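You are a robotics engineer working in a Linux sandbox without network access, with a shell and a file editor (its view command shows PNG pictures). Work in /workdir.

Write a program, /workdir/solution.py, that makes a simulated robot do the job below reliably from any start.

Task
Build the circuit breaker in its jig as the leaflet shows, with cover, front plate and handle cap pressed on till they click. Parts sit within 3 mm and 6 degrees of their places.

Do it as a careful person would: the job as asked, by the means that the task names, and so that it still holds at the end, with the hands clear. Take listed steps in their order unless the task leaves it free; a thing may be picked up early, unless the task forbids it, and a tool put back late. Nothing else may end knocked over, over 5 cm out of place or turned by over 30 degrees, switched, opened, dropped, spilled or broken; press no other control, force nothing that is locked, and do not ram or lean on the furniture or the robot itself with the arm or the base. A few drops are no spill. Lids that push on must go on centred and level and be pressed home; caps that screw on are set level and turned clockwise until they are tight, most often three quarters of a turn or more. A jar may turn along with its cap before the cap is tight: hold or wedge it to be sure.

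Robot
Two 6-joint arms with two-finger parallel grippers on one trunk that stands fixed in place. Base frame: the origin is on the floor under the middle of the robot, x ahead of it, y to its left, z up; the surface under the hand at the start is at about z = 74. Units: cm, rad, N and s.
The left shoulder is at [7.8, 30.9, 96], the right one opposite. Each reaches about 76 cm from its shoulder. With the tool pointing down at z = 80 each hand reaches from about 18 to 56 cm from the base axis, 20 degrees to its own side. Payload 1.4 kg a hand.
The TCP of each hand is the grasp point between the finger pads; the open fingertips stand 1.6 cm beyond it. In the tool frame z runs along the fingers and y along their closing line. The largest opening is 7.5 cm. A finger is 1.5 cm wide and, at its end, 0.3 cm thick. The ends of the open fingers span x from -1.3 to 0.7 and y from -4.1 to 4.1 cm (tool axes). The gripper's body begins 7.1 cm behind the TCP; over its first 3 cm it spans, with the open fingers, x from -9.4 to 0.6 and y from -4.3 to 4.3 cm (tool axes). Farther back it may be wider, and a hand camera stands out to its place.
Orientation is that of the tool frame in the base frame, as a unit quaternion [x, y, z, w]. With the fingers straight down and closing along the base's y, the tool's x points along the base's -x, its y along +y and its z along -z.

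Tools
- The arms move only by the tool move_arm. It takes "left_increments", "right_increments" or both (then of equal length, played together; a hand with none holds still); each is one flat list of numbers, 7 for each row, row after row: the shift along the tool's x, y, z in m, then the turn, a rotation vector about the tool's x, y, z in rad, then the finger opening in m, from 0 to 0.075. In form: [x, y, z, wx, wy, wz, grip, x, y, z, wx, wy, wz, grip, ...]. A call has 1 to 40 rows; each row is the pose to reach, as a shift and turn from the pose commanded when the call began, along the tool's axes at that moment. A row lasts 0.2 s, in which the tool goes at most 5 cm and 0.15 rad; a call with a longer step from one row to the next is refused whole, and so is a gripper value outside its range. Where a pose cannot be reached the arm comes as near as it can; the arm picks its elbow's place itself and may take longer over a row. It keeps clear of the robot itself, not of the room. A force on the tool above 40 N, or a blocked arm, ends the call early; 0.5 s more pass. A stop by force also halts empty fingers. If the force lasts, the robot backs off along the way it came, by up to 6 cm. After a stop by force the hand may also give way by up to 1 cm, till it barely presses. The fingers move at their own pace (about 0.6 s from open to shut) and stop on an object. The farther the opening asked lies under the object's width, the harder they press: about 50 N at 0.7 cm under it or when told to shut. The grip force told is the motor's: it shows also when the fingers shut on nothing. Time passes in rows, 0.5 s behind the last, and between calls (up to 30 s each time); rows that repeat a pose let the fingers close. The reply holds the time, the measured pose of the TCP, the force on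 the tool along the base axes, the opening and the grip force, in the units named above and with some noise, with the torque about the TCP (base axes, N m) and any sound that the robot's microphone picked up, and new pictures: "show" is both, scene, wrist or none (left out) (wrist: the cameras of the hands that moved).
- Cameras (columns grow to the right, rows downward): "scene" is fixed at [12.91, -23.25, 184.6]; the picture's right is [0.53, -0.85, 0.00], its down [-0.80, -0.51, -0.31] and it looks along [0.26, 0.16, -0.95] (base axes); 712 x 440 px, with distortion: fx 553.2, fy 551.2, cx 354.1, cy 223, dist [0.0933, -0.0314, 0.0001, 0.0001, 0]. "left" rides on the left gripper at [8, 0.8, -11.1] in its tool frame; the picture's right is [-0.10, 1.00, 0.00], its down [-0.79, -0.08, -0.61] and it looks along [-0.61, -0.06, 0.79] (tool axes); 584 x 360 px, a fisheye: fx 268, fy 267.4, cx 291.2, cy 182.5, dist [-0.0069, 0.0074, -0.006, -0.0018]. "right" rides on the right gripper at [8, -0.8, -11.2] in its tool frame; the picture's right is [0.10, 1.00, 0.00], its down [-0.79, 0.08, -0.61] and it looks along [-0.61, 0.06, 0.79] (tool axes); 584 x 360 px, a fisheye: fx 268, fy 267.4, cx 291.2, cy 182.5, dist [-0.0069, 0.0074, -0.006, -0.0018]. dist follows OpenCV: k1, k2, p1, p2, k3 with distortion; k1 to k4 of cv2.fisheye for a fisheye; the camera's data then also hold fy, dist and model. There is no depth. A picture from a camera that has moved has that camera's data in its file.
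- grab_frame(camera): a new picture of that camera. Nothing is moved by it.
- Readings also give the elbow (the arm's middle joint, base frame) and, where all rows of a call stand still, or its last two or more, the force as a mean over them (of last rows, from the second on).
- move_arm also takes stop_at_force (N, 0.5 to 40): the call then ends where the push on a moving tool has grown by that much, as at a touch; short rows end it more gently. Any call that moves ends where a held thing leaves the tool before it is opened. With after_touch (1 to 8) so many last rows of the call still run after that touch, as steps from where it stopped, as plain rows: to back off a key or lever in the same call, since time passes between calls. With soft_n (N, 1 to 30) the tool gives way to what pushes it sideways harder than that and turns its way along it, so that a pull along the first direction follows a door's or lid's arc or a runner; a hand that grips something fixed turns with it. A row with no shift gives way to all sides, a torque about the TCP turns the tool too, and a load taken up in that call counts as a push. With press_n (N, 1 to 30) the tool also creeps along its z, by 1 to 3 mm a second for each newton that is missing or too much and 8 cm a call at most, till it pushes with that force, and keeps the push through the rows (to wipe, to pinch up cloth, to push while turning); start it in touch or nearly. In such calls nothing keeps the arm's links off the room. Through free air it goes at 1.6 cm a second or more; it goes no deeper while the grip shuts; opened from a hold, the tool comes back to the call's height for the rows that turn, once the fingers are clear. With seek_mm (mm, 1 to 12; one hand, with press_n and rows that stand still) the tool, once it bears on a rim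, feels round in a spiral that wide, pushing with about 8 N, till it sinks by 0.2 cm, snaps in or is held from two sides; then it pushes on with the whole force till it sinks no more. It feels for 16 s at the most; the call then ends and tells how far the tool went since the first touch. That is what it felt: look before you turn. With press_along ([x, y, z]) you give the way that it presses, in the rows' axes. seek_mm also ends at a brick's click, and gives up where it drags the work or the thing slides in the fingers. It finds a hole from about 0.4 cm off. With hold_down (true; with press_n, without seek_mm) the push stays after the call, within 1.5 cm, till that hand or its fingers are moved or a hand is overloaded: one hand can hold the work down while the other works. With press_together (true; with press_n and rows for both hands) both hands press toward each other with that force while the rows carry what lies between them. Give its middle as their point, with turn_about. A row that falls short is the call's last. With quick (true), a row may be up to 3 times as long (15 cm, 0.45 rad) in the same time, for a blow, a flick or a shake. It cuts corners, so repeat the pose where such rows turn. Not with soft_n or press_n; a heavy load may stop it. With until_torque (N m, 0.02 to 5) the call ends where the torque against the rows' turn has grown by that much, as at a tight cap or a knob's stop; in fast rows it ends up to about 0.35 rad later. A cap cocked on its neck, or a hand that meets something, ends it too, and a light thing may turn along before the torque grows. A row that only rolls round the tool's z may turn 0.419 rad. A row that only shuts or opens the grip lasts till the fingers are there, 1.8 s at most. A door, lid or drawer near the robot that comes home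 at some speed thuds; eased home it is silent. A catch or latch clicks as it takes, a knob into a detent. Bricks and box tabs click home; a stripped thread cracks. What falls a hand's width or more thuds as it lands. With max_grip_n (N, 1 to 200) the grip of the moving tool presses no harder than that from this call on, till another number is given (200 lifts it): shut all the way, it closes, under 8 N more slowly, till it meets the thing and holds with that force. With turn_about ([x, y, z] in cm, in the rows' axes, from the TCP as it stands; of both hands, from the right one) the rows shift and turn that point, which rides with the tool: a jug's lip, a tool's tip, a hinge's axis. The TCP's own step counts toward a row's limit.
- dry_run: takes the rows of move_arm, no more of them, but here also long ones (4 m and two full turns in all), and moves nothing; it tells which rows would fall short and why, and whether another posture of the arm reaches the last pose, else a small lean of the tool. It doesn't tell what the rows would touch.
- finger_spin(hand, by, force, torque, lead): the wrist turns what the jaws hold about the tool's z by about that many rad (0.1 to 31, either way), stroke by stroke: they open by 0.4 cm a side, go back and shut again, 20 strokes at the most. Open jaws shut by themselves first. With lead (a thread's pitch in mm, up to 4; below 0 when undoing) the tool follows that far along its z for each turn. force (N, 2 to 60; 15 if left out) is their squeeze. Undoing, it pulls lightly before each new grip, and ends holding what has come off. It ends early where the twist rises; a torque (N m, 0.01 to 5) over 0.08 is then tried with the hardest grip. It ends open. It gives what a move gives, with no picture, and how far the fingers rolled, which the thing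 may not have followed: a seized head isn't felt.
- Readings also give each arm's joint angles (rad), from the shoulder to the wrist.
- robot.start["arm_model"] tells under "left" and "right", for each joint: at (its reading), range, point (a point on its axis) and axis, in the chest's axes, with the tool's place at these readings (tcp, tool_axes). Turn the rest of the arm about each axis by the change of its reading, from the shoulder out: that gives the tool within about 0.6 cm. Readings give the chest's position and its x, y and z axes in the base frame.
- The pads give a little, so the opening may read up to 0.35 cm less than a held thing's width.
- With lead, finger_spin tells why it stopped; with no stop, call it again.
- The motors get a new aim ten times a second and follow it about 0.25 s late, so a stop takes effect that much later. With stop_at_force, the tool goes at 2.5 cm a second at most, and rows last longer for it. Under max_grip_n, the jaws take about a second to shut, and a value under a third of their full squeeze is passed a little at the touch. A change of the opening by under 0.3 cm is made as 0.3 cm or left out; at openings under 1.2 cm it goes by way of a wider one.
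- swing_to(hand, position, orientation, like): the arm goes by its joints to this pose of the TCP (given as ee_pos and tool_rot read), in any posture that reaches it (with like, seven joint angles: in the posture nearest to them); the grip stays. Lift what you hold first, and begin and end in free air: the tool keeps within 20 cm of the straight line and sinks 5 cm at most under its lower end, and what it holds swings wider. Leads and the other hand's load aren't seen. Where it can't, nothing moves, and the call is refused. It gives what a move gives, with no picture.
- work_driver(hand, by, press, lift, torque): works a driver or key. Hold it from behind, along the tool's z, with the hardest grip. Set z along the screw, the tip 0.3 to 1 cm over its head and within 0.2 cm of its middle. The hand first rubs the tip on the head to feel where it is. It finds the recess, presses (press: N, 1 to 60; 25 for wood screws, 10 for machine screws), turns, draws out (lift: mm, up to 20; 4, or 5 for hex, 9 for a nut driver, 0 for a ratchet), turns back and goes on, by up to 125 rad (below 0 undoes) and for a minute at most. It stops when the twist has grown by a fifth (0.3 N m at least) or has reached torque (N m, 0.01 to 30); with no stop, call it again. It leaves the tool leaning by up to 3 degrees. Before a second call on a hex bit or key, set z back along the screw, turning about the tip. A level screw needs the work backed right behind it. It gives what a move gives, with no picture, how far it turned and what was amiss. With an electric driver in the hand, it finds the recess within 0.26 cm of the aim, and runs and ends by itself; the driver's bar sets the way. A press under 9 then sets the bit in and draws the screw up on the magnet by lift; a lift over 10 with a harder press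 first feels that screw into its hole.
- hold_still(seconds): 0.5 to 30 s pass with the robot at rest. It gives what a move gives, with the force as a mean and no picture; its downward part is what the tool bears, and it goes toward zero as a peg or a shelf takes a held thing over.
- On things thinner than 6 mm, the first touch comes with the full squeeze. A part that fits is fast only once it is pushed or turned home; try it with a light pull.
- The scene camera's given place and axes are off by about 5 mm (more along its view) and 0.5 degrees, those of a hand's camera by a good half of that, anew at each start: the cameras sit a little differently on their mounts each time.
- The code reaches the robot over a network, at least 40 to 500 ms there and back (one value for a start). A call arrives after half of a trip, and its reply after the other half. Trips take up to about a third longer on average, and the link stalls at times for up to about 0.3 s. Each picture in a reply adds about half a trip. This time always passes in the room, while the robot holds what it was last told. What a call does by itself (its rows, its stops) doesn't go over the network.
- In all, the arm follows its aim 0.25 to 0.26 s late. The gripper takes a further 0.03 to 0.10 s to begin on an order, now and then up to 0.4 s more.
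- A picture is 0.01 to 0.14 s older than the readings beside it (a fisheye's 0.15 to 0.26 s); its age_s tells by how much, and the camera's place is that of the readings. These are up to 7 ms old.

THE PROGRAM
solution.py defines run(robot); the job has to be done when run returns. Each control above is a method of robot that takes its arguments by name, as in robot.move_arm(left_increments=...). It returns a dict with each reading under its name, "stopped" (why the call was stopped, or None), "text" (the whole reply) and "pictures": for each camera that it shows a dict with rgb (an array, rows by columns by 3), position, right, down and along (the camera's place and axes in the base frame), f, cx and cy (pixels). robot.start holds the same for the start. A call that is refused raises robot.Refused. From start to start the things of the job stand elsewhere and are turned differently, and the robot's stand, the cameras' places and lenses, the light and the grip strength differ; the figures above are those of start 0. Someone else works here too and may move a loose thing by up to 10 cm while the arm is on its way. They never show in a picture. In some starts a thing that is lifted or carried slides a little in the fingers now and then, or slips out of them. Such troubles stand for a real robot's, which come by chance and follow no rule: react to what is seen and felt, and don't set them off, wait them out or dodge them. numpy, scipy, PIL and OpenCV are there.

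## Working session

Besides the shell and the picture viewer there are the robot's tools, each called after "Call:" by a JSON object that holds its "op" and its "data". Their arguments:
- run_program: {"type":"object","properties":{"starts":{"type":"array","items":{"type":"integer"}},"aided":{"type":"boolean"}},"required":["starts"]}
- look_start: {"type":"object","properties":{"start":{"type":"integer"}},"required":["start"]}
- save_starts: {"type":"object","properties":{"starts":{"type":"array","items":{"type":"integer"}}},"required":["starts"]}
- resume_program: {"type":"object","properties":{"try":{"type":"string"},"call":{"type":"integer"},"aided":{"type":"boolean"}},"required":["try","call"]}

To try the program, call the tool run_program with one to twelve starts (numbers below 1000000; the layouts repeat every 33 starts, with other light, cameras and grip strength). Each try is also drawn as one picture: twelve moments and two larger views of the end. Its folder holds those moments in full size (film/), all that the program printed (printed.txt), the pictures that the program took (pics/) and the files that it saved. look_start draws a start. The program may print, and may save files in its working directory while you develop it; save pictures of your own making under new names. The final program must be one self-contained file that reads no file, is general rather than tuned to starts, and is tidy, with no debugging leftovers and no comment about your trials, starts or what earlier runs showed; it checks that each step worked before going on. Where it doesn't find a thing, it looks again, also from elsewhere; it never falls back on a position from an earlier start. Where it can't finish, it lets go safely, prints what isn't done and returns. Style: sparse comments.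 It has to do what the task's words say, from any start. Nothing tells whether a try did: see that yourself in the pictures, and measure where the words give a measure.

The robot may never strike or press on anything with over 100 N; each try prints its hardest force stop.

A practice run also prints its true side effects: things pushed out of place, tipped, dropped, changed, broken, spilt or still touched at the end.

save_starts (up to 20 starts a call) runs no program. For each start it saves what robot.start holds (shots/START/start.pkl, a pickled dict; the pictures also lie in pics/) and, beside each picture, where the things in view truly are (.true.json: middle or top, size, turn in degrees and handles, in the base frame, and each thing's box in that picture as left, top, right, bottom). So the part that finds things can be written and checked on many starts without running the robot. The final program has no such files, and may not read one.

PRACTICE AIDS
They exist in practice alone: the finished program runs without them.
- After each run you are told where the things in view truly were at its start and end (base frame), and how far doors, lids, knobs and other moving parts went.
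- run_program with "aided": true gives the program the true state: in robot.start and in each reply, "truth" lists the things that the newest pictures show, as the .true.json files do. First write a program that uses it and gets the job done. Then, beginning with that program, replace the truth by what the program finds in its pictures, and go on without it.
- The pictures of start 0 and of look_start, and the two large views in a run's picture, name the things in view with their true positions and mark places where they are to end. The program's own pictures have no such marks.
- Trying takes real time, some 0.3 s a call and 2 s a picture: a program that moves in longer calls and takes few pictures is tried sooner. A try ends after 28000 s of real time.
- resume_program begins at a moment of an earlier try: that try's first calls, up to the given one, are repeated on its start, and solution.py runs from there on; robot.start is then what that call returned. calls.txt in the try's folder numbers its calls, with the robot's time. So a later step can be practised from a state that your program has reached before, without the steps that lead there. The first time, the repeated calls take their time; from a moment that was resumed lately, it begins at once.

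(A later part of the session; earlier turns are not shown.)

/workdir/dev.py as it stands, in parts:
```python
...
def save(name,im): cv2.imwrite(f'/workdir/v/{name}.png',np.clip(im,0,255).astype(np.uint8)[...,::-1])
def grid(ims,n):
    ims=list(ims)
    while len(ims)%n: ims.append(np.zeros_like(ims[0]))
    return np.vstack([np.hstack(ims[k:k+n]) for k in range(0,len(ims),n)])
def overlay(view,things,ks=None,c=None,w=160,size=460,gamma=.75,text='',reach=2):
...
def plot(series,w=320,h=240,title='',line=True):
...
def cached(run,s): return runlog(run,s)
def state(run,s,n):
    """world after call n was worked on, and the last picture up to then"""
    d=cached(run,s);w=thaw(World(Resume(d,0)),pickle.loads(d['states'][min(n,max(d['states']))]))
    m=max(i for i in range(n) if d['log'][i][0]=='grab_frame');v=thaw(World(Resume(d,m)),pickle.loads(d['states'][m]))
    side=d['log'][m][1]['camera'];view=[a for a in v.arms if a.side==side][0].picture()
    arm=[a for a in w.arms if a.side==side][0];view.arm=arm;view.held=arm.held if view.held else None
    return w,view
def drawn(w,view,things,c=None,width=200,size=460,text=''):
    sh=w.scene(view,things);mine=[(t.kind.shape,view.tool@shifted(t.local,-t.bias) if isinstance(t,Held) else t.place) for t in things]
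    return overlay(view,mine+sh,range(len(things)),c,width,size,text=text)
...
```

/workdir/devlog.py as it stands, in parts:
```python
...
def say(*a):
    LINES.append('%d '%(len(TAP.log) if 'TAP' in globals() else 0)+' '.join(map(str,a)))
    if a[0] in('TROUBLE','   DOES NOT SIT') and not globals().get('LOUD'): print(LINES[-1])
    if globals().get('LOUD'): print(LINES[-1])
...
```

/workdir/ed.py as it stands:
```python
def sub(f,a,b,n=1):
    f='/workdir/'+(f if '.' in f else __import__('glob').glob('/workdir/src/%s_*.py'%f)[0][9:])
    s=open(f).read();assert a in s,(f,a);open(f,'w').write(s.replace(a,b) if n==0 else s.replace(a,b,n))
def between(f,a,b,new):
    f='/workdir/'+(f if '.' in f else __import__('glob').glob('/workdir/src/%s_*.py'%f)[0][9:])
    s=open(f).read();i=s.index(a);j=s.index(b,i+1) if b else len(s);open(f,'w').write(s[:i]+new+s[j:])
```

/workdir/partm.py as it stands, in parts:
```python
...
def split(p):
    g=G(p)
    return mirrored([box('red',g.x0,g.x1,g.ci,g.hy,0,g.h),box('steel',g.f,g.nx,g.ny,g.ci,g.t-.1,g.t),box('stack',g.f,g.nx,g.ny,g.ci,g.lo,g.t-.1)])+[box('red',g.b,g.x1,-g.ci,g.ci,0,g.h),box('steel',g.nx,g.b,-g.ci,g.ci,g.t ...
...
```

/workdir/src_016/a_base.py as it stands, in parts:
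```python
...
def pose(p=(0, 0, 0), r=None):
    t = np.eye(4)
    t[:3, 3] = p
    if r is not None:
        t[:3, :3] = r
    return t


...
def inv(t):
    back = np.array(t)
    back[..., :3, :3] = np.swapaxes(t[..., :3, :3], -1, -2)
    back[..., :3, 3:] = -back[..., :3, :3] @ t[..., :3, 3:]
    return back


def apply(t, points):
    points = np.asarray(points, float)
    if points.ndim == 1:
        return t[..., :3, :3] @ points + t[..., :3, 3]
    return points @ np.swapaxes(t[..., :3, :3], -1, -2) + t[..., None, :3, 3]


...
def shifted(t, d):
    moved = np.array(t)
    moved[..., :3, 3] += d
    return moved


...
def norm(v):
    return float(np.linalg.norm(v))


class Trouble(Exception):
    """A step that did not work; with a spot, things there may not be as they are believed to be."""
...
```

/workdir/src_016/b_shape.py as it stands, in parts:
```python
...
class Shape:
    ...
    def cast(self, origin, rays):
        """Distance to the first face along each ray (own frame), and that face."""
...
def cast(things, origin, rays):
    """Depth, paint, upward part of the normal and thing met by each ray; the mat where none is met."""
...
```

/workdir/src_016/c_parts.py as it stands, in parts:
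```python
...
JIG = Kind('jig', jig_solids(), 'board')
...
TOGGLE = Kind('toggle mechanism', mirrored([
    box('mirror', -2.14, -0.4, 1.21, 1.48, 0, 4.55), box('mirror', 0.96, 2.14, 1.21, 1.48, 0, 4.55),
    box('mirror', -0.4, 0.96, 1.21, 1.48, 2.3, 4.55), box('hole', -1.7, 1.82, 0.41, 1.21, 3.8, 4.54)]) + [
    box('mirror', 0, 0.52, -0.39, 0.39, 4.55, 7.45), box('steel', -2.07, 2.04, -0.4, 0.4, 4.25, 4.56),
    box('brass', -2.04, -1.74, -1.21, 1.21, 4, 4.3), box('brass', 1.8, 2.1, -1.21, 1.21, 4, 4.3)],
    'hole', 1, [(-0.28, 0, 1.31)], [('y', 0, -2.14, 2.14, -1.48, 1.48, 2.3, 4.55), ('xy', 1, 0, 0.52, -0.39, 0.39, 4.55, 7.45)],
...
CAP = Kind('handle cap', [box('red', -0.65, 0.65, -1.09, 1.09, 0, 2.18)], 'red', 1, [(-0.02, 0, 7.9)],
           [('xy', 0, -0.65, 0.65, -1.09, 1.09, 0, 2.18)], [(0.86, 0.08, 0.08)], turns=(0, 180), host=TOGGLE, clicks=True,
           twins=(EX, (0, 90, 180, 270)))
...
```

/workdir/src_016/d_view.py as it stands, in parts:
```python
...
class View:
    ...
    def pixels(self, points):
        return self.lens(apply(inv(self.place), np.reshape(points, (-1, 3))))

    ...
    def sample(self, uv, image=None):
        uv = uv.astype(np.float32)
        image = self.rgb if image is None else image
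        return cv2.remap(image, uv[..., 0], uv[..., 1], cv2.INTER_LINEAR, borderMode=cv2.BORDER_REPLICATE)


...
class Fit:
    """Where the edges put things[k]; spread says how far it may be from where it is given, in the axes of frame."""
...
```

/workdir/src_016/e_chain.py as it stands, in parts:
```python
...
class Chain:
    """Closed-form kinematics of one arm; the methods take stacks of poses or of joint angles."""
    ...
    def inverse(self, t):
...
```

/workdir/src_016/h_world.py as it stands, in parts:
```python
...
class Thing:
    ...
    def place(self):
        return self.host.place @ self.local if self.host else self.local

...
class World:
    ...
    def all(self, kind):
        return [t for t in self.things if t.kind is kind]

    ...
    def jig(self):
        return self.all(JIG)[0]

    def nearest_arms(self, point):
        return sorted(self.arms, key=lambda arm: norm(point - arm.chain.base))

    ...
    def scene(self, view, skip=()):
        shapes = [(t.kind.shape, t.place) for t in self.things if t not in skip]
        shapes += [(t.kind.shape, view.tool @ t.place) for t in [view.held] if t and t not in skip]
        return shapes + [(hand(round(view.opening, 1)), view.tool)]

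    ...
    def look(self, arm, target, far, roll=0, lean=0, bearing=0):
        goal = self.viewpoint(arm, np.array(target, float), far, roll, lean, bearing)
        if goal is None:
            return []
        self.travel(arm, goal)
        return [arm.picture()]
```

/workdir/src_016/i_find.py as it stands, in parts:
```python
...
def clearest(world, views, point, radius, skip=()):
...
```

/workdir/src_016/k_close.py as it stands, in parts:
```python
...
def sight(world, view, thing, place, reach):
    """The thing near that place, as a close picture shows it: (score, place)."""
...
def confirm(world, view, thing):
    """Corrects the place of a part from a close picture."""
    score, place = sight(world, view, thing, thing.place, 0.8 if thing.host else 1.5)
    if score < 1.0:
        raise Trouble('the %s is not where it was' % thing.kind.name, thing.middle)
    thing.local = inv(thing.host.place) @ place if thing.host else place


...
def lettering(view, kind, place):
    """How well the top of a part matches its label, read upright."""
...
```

View /workdir/v/caps.png

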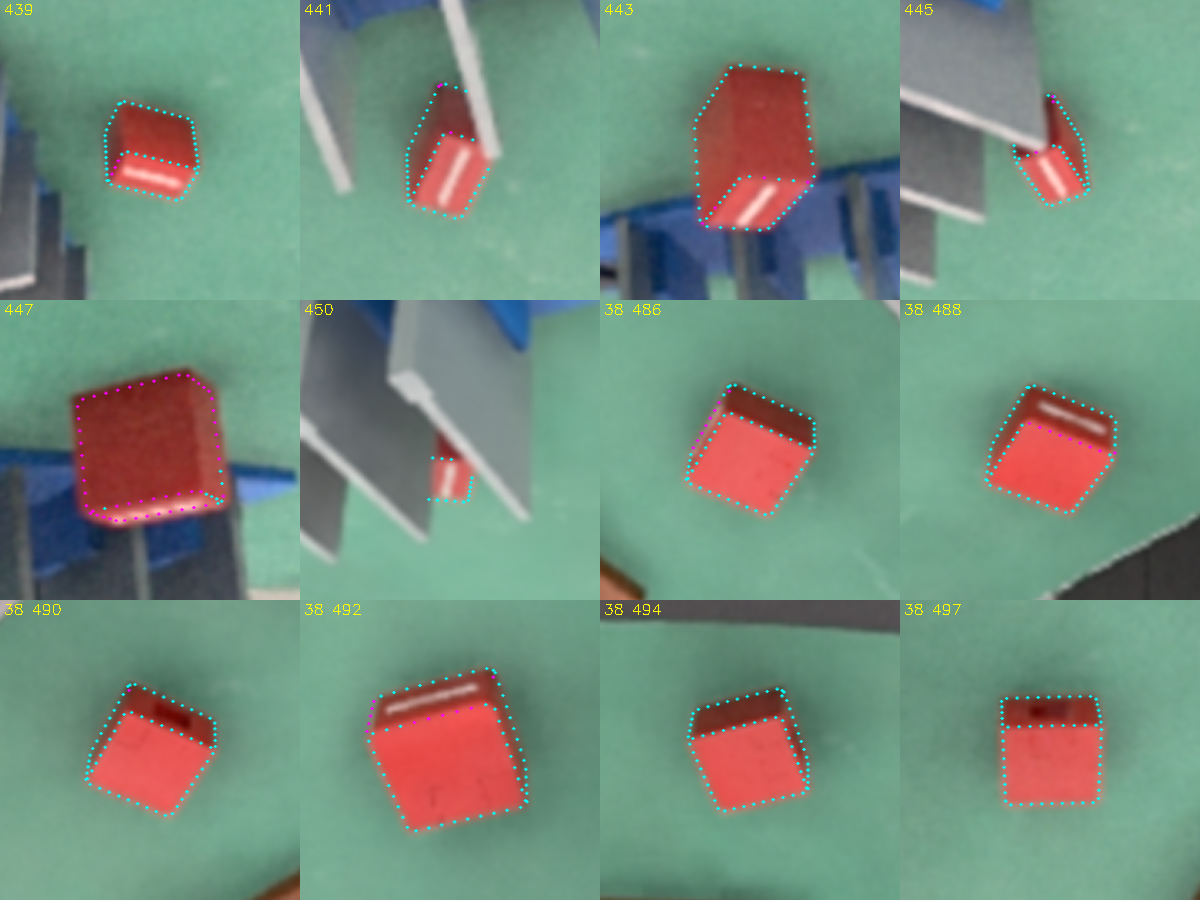

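```bash
cd /workdir && python - <<'E'
from ed import *
between('k',"def socket","def look_again",'''def white_line(world, view, thing, place):
    """Above 0 if the picture shows the line on the top of the cap so placed, below 0 if it shows none."""
    x, y = np.meshgrid(np.linspace(-0.5, 0.5, 21), np.linspace(-0.6, 0.6, 7), indexing='ij')
    points, eye = apply(place, np.c_[x.ravel(), y.ravel(), np.full(x.size, CAP.shape.hi[2])]), view.place[:3, 3]
    far = np.linalg.norm(points - eye, axis=1)
    rays = (points - eye) / far[:, None]
    if rays.mean(0) @ place[:3, 2] > -0.25 or (cast(world.scene(view, [thing]), eye, rays)[0] < far).mean() > 0.1:
        return 0
    red, green, _ = view.sample(view.pixels(points).reshape(*x.shape, 2)).mean(1).T
    pale = green / (red + 1)
    ridge = pale - np.maximum(np.minimum.accumulate(pale), np.minimum.accumulate(pale[::-1])[::-1])
    return np.clip((ridge.max() - 0.08) * 20, -1.5, 2.5)


def examine(world, thing):
    """Settles which way round a part stands that looks much the same when turned."""
    kind, evidence = thing.kind, np.zeros(len(thing.kind.twins))
    for arm, bearing in itertools.product(world.nearest_arms(thing.middle), (0, 90, -90, 45, -45, 130, -130)):
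        views = world.look(arm, thing.middle, 16, 0, 25 if kind is CAP else 10, bearing)
        for view in clearest(world, views, thing.middle, kind.shape.radius, [thing]):
            if kind is TOGGLE:
                scores = np.array([sight(world, view, thing, way, 1.5)[0] for way in thing.place @ kind.twins])
                if scores.max() < 0.8:
                    raise Trouble('the %s is not where it was' % kind.name, thing.middle)
                evidence += 8 * scores
                continue
            confirm(world, view, thing)
            evidence += [10 * lettering(view, kind, way) if kind.label else white_line(world, view, thing, way)
                         for way in thing.place @ kind.twins]
        say('   examine', kind.name, evidence)
        if np.diff(np.sort(evidence))[-1] > 1:
            break
    thing.local, thing.sure = thing.local @ kind.twins[evidence.argmax()], True


''')
E
./py <<'E'
LOUD=False
import dev;dev.LOUD=False
for s in (48,38,40):
  seen=set()
  for l in open('runs/016_start%d/say.txt'%s):
    if 'examine handle' in l:
        n=int(l.split()[0])
        if n in seen or len(seen)>9: continue
        seen.add(n)
        w,v=state(16,s,n-0);c=w.all(CAP)[0]
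        sc,c.local=sight(w,v,c,c.place,1.5)
        print(s,n,'%.2f'%sc,len(clearest(w,[v],c.middle,CAP.shape.radius,[c])),np.array([white_line(w,v,c,way) for way in c.place@CAP.twins]))
E
grep -h "examine toggle" runs/016*/say.txt; grep -h -B2 "examine toggle" runs/016*/say.txt | grep sight | cut -c1-30 | tr '\n' ';'
```

```text
48 439 2.10 1 [0.  0.  0.  2.5]
48 441 1.63 1 [0.  0.  0.  2.5]
48 443 2.16 1 [ 0.   0.  -1.5  2.5]
48 445 1.58 1 [0.  0.  0.  2.5]
48 447 2.09 1 [ 0.   0.  -1.5  0. ]
48 450 1.14 0 [0.  0.  0.  2.5]
48 461 2.07 1 [0.  0.  0.  2.5]
48 463 1.75 1 [0.  0.  0.  2.5]
48 465 2.17 1 [-1.5  0.   0.   2.5]
48 467 1.53 1 [0.  0.  0.  2.5]
38 486 2.16 1 [ 0.   0.   0.  -1.5]
38 488 1.99 1 [2.5 0.  0.  0. ]
38 490 2.22 1 [ 0.   0.  -1.5  0. ]
38 492 1.99 1 [2.5 0.  0.  0. ]
38 494 2.23 1 [ 0.   0.   0.  -1.5]
38 497 2.29 1 [ 0.   0.  -1.5  0. ]
38 499 2.27 1 [ 0.   0.   0.  -1.5]
38 501 2.12 1 [ 0.   -1.22  0.    0.  ]
40 630 2.16 1 [-1.5  0.   0.   2.5]
40 632 2.12 1 [ 2.5  0.   0.  -1.5]
277    examine toggle mechanism [11.87 10.76]
293    examine toggle mechanism [12.07 10.97]
309    examine toggle mechanism [11.52 10.71]
311    examine toggle mechanism [28.36 26.35]
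281    examine toggle mechanism [7.47 6.69]
281    examine toggle mechanism [7.47 6.69]
281    examine toggle mechanism [7.47 6.69]
283    examine toggle mechanism [15.53 15.2 ]
285    examine toggle mechanism [23.61 22.  ]
293    examine toggle mechanism [9.82 8.46]
226    examine toggle mechanism [11.93 10.04]
277    sight 0.68+0.81 [ 0.02 ;277    sight 0.64+0.71 [0.01 0;293    sight 0.72+0.79 [-0.03 ;293    sight 0.70+0.67 [-0.04 ;309    sight 0.68+0.76 [-0.04 ;309    sight 0.66+0.68 [-0.05 ;311    sight 1.21+0.90 [-0.1  ;311    sight 1.10+0.86 [-0.09 ;281    sight 0.34+0.59 [ 0.02 ;281    sight 0.33+0.50 [ 0.11 ;283    sight 0.49+0.51 [ 0.05 ;283    sight 0.54+0.52 [ 0.04 ;285    sight 0.36+0.65 [ 0.04 ;285    sight 0.30+0.55 [0.46 0;293    sight 0.51+0.72 [ 0.36 ;293    sight 0.40+0.65 [ 0.41 ;226    sight 0.74+0.75 [ 0.08 ;226    sight 0.62+0.64 [ 0.12 ;
```

```bash
cd /workdir && grep -c "281    examine toggle" runs/016*/say.txt; ./py <<'E'
ims=[]
for run,s,ns in ((16,48,(281,283,285,293)),(16,38,(277,)),(16,40,(309,311)),(16,59,(226,))):
  for n in ns:
    w,v=state(run,s,n);c=w.all(TOGGLE)[0];ims.append(drawn(w,v,[c],width=170,size=300,text='%d %d'%(s,n)))
save('togs',grid(ims,4))
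E
sed -n '/MARK toggle/,/MARK cover/p' runs/016_start48/say.txt | cut -c1-130 | head -120
```

```text
runs/016_start38/say.txt:0
runs/016_start40/say.txt:3
runs/016_start48/say.txt:0
runs/016_start59/say.txt:0
290 MARK toggle mechanism 0
293    sight 0.51+0.72 [ 0.36 -0.38  0.08] -0.3
293    sight 0.40+0.65 [ 0.41 -0.44 -0.03] -0.3
293    examine toggle mechanism [9.82 8.46]
293 toggle mechanism [-0.28  0.    1.31] togg [46.  0.] Ly10/10d0.0=1.3
295    rehearsed [ 0.06 -0.23  0.27]
296    sight 0.75+0.84 [-0.07 -0.44 -0.1 ] -0.2
297    at [ 0.07  0.   -0.02] [-0.15 -0.06  0.11] [-0.2  0.4  0.4]
298    grip 2.90 of 2.96
299    held 0.71 [-0.01 -0.01  0.05] [ 0.02  0.12 -0.01] bias 0.00
301    rehearsed [-0.42  0.37 -0.79]
302    rehearsed [-0.06  0.14 -0.64]
303    hand 0.72 [ 0.02 -0.   -0.03] [-0.09  0.75  0.36] moved 0.03
303    jig 0.60 748 [ 0.67 -0.13  0.14] [ 0.3  -0.69 -0.24]
304    peck [-0.04  0.12  3.59] [0.31 0.4  1.35] 3.35 [-2.5  4.8 -0.6] False
305    peck [ 0.08 -0.02  3.21] [0.21 0.17 1.34] 2.57 [-1.   1.6 -1.4] False
305    aim [-0. -0.] through 0.00 drop 0.00
306    hand 0.75 [ 0.05 -0.    0.06] [0.   3.11 0.19] moved 0.16
306    jig 0.67 767 [ 0.72 -0.09  0.1 ] [ 0.25 -0.77 -0.19]
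307    peck [0.31 0.12 3.66] [ 0.51 -0.19  1.46] 3.35 [ 1.8 -4.1  2.6] False
308    peck [0.19 0.11 3.59] [ 0.51 -0.2   1.46] 2.57 [ 1.5 -4.4  4.4] False
308    aim [-0.04  0.04] through 0.00 drop 0.00
309    peck [-0.12  0.23  4.29] [0.35 0.6  1.47] 3.35 [-2.4  2.   2.2] False
309    aim [-0.   -0.04] through 0.00 drop 0.00
310    peck [0.57 0.13 3.7 ] [ 1.08 -0.27  1.37] 3.35 [ 3.  -4.4  2.4] False
311    peck [ 0.42 -0.04  3.6 ] [ 0.65 -0.53  1.34] 2.57 [ 1.9 -3.3  3.4] False
311    aim [-0.   -0.04] through 0.00 drop 0.00
312    hand 0.71 [-0.04 -0.    0.  ] [ 0.07 -0.48  0.05] moved 0.04
312    jig 0.38 720 [ 0.34 -0.29  0.12] [ 0.24 -0.65 -0.11]
313    peck [ 0.37 -0.39  4.38] [ 1.13 -0.46  1.36] 3.35 [-0.8  0.9 -1.1] False
313    aim [ 0.04 -0.  ] through 0.00 drop 0.00
314    peck [0.29 0.27 3.59] [ 0.58 -0.8   1.44] 3.35 [ 1.3 -4.7  3.3] False
315    peck [0.39 0.03 3.49] [ 0.27 -1.15  1.3 ] 2.57 [ 3.  -4.3  7.1] False
315    aim [-0.    0.08] through 0.00 drop 0.00
316    peck [0.26 0.09 3.56] [ 0.02 -0.7   1.3 ] 3.35 [ 0.7 -1.1  2. ] False
317    peck [ 0.27 -0.03  3.  ] [-0.07 -1.06  1.17] 2.57 [ 1.3 -0.1  0.7] False
318    peck [0.31 0.01 1.39] [ 0.05 -1.17  1.29] 1.40 [ 0.  -0.8  0.1] False
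319    peck [0.23 0.03 0.  ] [ 0.28 -1.06  1.18] -0.90 [ 0.9 -2.7  5.4] False
319    aim [-0.   -0.04] through 0.84 drop 0.00
320    hand 0.70 [ 0.02 -0.    0.01] [0.07 1.14 0.09] moved 0.06
320    jig 0.68 656 [ 0.36 -0.04 -0.03] [ 0.22 -0.42 -0.18]
321    peck [0.26 0.17 3.63] [ 0.34 -0.8   1.44] 3.35 [-0.7  0.   3.2] False
322    peck [0.29 0.02 2.54] [ 0.23 -0.81  1.43] 2.57 [ 0.3  0.5 -0.6] False
323    peck [ 0.31 -0.01  2.33] [ 0.26 -1.28  1.42] 1.40 [ 0.5 -2.1  5.1] False
323    aim [ 0.12 -0.04] through 0.00 drop 0.00
324    peck [0.25 0.14 3.65] [ 0.47 -1.03  1.32] 3.35 [ 2.1 -3.9  4.2] False
325    peck [ 0.21 -0.05  2.47] [ 0.37 -0.92  1.21] 2.57 [ 2.5 -3.8  1. ] False
326    peck [0.26 0.01 2.35] [ 0.39 -1.51  1.3 ] 1.40 [ 2.7 -4.7  4.6] False
326    aim [ 0.12 -0.04] through 0.00 drop 0.00
327    peck [-0.14 -0.07  4.28] [-0.   -0.36  1.09] 3.35 [ 1.3 -2.9  6.1] False
327    aim [ 0.12 -0.04] through 0.00 drop 0.00
328    hand 0.72 [ 0.01 -0.   -0.07] [ 0.12 -0.85  0.09] moved 0.05
328    jig 0.64 713 [ 0.92 -0.18  0.03] [ 0.5  -0.75 -0.15]
329    peck [0.27 0.06 2.99] [ 0.29 -0.84  1.27] 3.35 [ 1.2 -2.8 -0.2] False
330    peck [0.19 0.07 2.44] [ 0.52 -0.73  1.28] 2.57 [ 0.7 -1.   1.6] False
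331    peck [0.2  0.04 1.25] [ 0.41 -0.85  1.39] 1.40 [ 0.4 -1.9  0.4] False
332    peck [0.06 0.04 0.06] [ 0.52 -0.86  1.39] -0.90 [ 0.2 -2.7  5. ] False
332    aim [ 0.12 -0.04] through 0.99 drop 0.00
332    end [ 0.82 -0.11  0.09]
336    jig 0.30 691 [ 0.08 -0.38  0.23] [ 0.14 -0.22  0.1 ]
336    sits 0.39 [-0.3  -0.05 -0.01] [4.94 0.54 1.2 ] by size 0.38
336    DOES NOT SIT
339    pressed 8 [ 0.2 -1.7  9.1] False
343    jig 0.33 729 [ 0.35 -0.19  0.21] [ 0.37 -0.65  0.45]
343    sits 0.45 [-0.06 -0.41  0.02] [-1.89  0.93  1.57] by size 0.33
343    DOES NOT SIT
346    pressed 8 [ 1.  -1.1  9.7] False
350    jig 0.31 738 [ 0.36 -0.23  0.22] [ 0.38 -0.58  0.45]
350    sits 0.49 [-0.03  0.06 -0.01] [4.81 0.7  0.25] by size 0.29
350 MARK cover 0
```

View /workdir/v/togs.png

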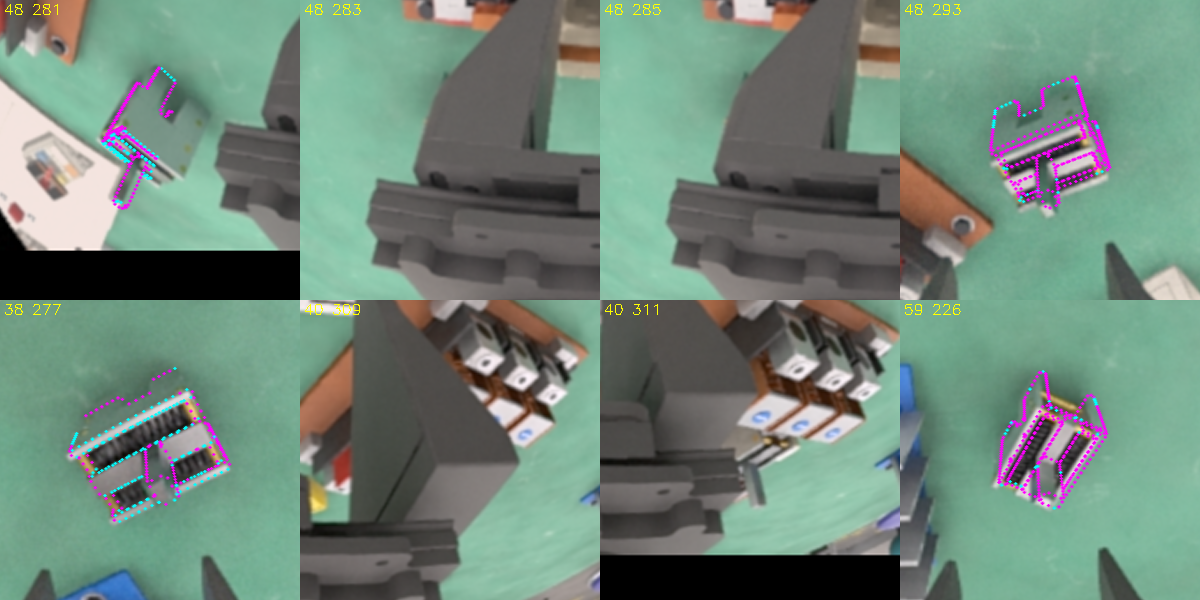

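```bash
cd /workdir && ./py <<'E'
ims=[]
for n in (303,336):
    w,v=state(16,48,n);print(v.q,w.jig.place[:3,3]);jig=w.jig
    shapes=[(JIG.shape,jig.place)]+w.scene(v,[jig]);frame=pose((jig.place@TOGGLE.seats[0])[:3,3]);R=[]
    t0=time.time()
    for dx in (-.5,0,.5,1):
      for dy in (-.5,0,.5):
        f=Fit(v,shapes,0,(.6,.6,.3,.006,.006,.012),(6,4,3,2,2,2),frame,shifted(jig.place,(dx,dy,0)));R.append(f);print(n,dx,dy,'%.2f'%f.score,(f.place-jig.place)[:3,3])
    print(time.time()-t0)
    f=max(R,key=lambda f:f.score);D=f.place@inv(jig.place)
    sh=[(s,D@t if i<len(shapes)-1-bool(v.held) else t) for i,(s,t) in enumerate(shapes)]
    ims.append(overlay(v,sh,[0],(292,180),400,600,text=n))
    sh2=sh;f2=Fit(v,sh2,0,(.6,.6,.3,.006,.006,.012),(3,2,2,2),frame);print('with guests moved along %.2f'%f2.score,(f2.place-jig.place)[:3,3])
save('jig48',grid(ims,2))
E
```

```text
[-1.04 -0.45  0.4   1.49 -0.1   1.97] [ 39.02 -14.68  74.  ]
303 -0.5 -0.5 0.37 [-0.2  -0.13  0.14]
303 -0.5 0 0.37 [-0.2  -0.13  0.14]
303 -0.5 0.5 0.27 [-0.15  0.01 -0.27]
303 0 -0.5 0.37 [-0.02 -0.13  0.15]
303 0 0 0.37 [-0.02 -0.13  0.15]
303 0 0.5 0.27 [-0.11  0.13 -0.61]
303 0.5 -0.5 0.60 [ 0.69 -0.12  0.15]
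303 0.5 0 0.60 [ 0.69 -0.12  0.15]
303 0.5 0.5 0.60 [ 0.69 -0.12  0.15]
303 1 -0.5 0.60 [ 0.69 -0.12  0.15]
303 1 0 0.60 [ 0.69 -0.12  0.15]
303 1 0.5 0.42 [ 0.73 -0.01 -0.17]
0.6980981826782227
with guests moved along 0.69 [ 0.7  -0.12  0.14]
[-1.02 -0.32  0.09  1.67 -0.11  1.98] [ 39.02 -14.68  74.  ]
336 -0.5 -0.5 0.28 [-0.09 -0.37  0.22]
336 -0.5 0 0.28 [-0.1  -0.37  0.22]
336 -0.5 0.5 0.07 [-0.11  0.59 -0.1 ]
336 0 -0.5 0.30 [ 0.1  -0.37  0.22]
336 0 0 0.30 [ 0.1  -0.37  0.22]
336 0 0.5 0.10 [ 0.1   0.59 -0.16]
336 0.5 -0.5 0.30 [ 0.69 -0.36  0.23]
336 0.5 0 0.30 [ 0.69 -0.36  0.23]
336 0.5 0.5 0.10 [ 0.1   0.6  -0.15]
336 1 -0.5 0.34 [ 0.84 -0.35  0.23]
336 1 0 0.33 [ 0.84 -0.35  0.23]
336 1 0.5 0.12 [ 0.89  0.51 -0.43]
0.6965370178222656
with guests moved along 0.36 [ 0.86 -0.35  0.21]
```

View /workdir/v/jig48.png

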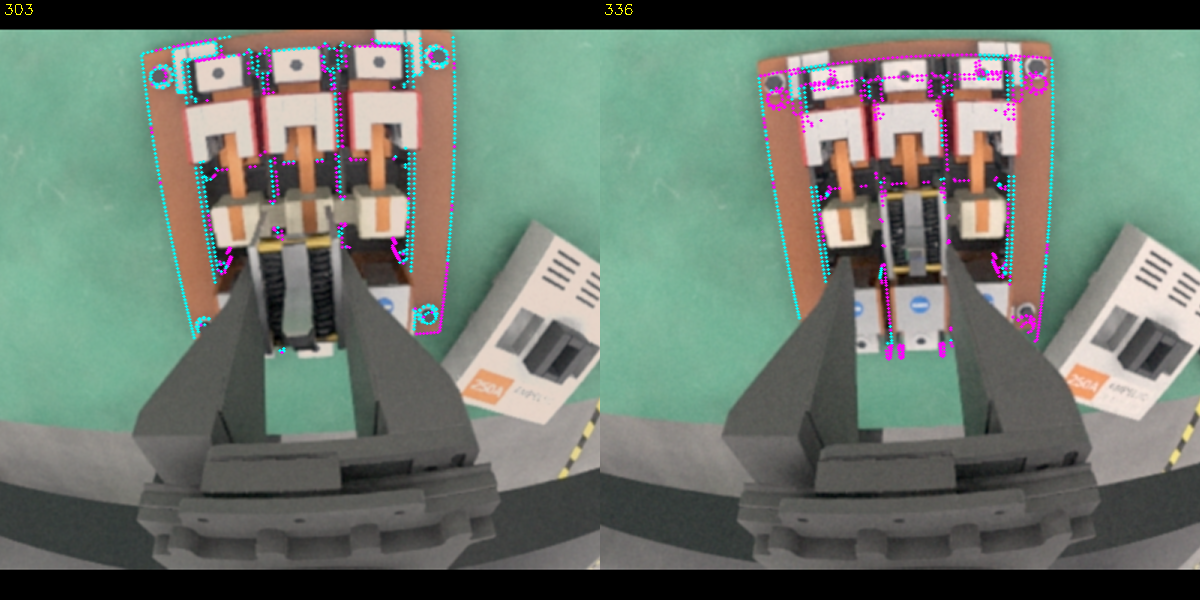

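```bash
cd /workdir && ./py <<'E'
R=[]
for run,s in ((16,59),(16,38),(16,40),(16,48)):
    d=cached(run,s);ch={h:Chain(d['start'],h) for h in('left','right')}
    last={}
    for n,(name,kw,r) in enumerate(d['log']):
        if name=='move_arm': last[n+2]=('left' if 'left_increments' in kw else 'right',r)
    for l in open('runs/%03d_start%d/say.txt'%(run,s)):
        p=l.split()
        if len(p)>1 and p[1]=='jig' and int(p[0]) in last:
            h,r=last[int(p[0])];q=ch[h].inverse(pose(r[h+'_ee_pos'],Rotation.from_quat(r[h+'_tool_rot']).as_matrix()))
            x=[np.array(x.split(),float) for x in re.findall(r'\[([^\]]*)\]',l)]
            R.append(np.r_[s,h=='left',float(p[2]),q,x[0],x[1],np.array(r[h+'_joint angles'])[3],int(p[0])])
R=np.array(R);ims=[]
G=[R[(R[:,0]==s)&(R[:,1]==h)] for s in (59,38,40,48) for h in (0,1)];G=[g for g in G if len(g)]
ims.append(plot([(g[:,5],np.hypot(g[:,9],g[:,10])) for g in G],400,300,'|xy off| vs q3',False))
ims.append(plot([(g[:,5],g[:,2]) for g in G],400,300,'score vs q3',False))
ims.append(plot([(g[:,5],g[:,15]-g[:,5]) for g in G],400,300,'reading - q3 vs q3',False))
ims.append(plot([(g[:,4:7].sum(1),np.hypot(g[:,9],g[:,10])) for g in G],400,300,'|xy off| vs dip',False))
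ims.append(plot([(g[:,8],np.hypot(g[:,9],g[:,10])) for g in G],400,300,'|xy off| vs roll',False))
ims.append(plot([(g[:,5],g[:,11]) for g in G],400,300,'z off vs q3',False))
save('stroke_stats',grid(ims,3))
E
```

```text
(no output)
```

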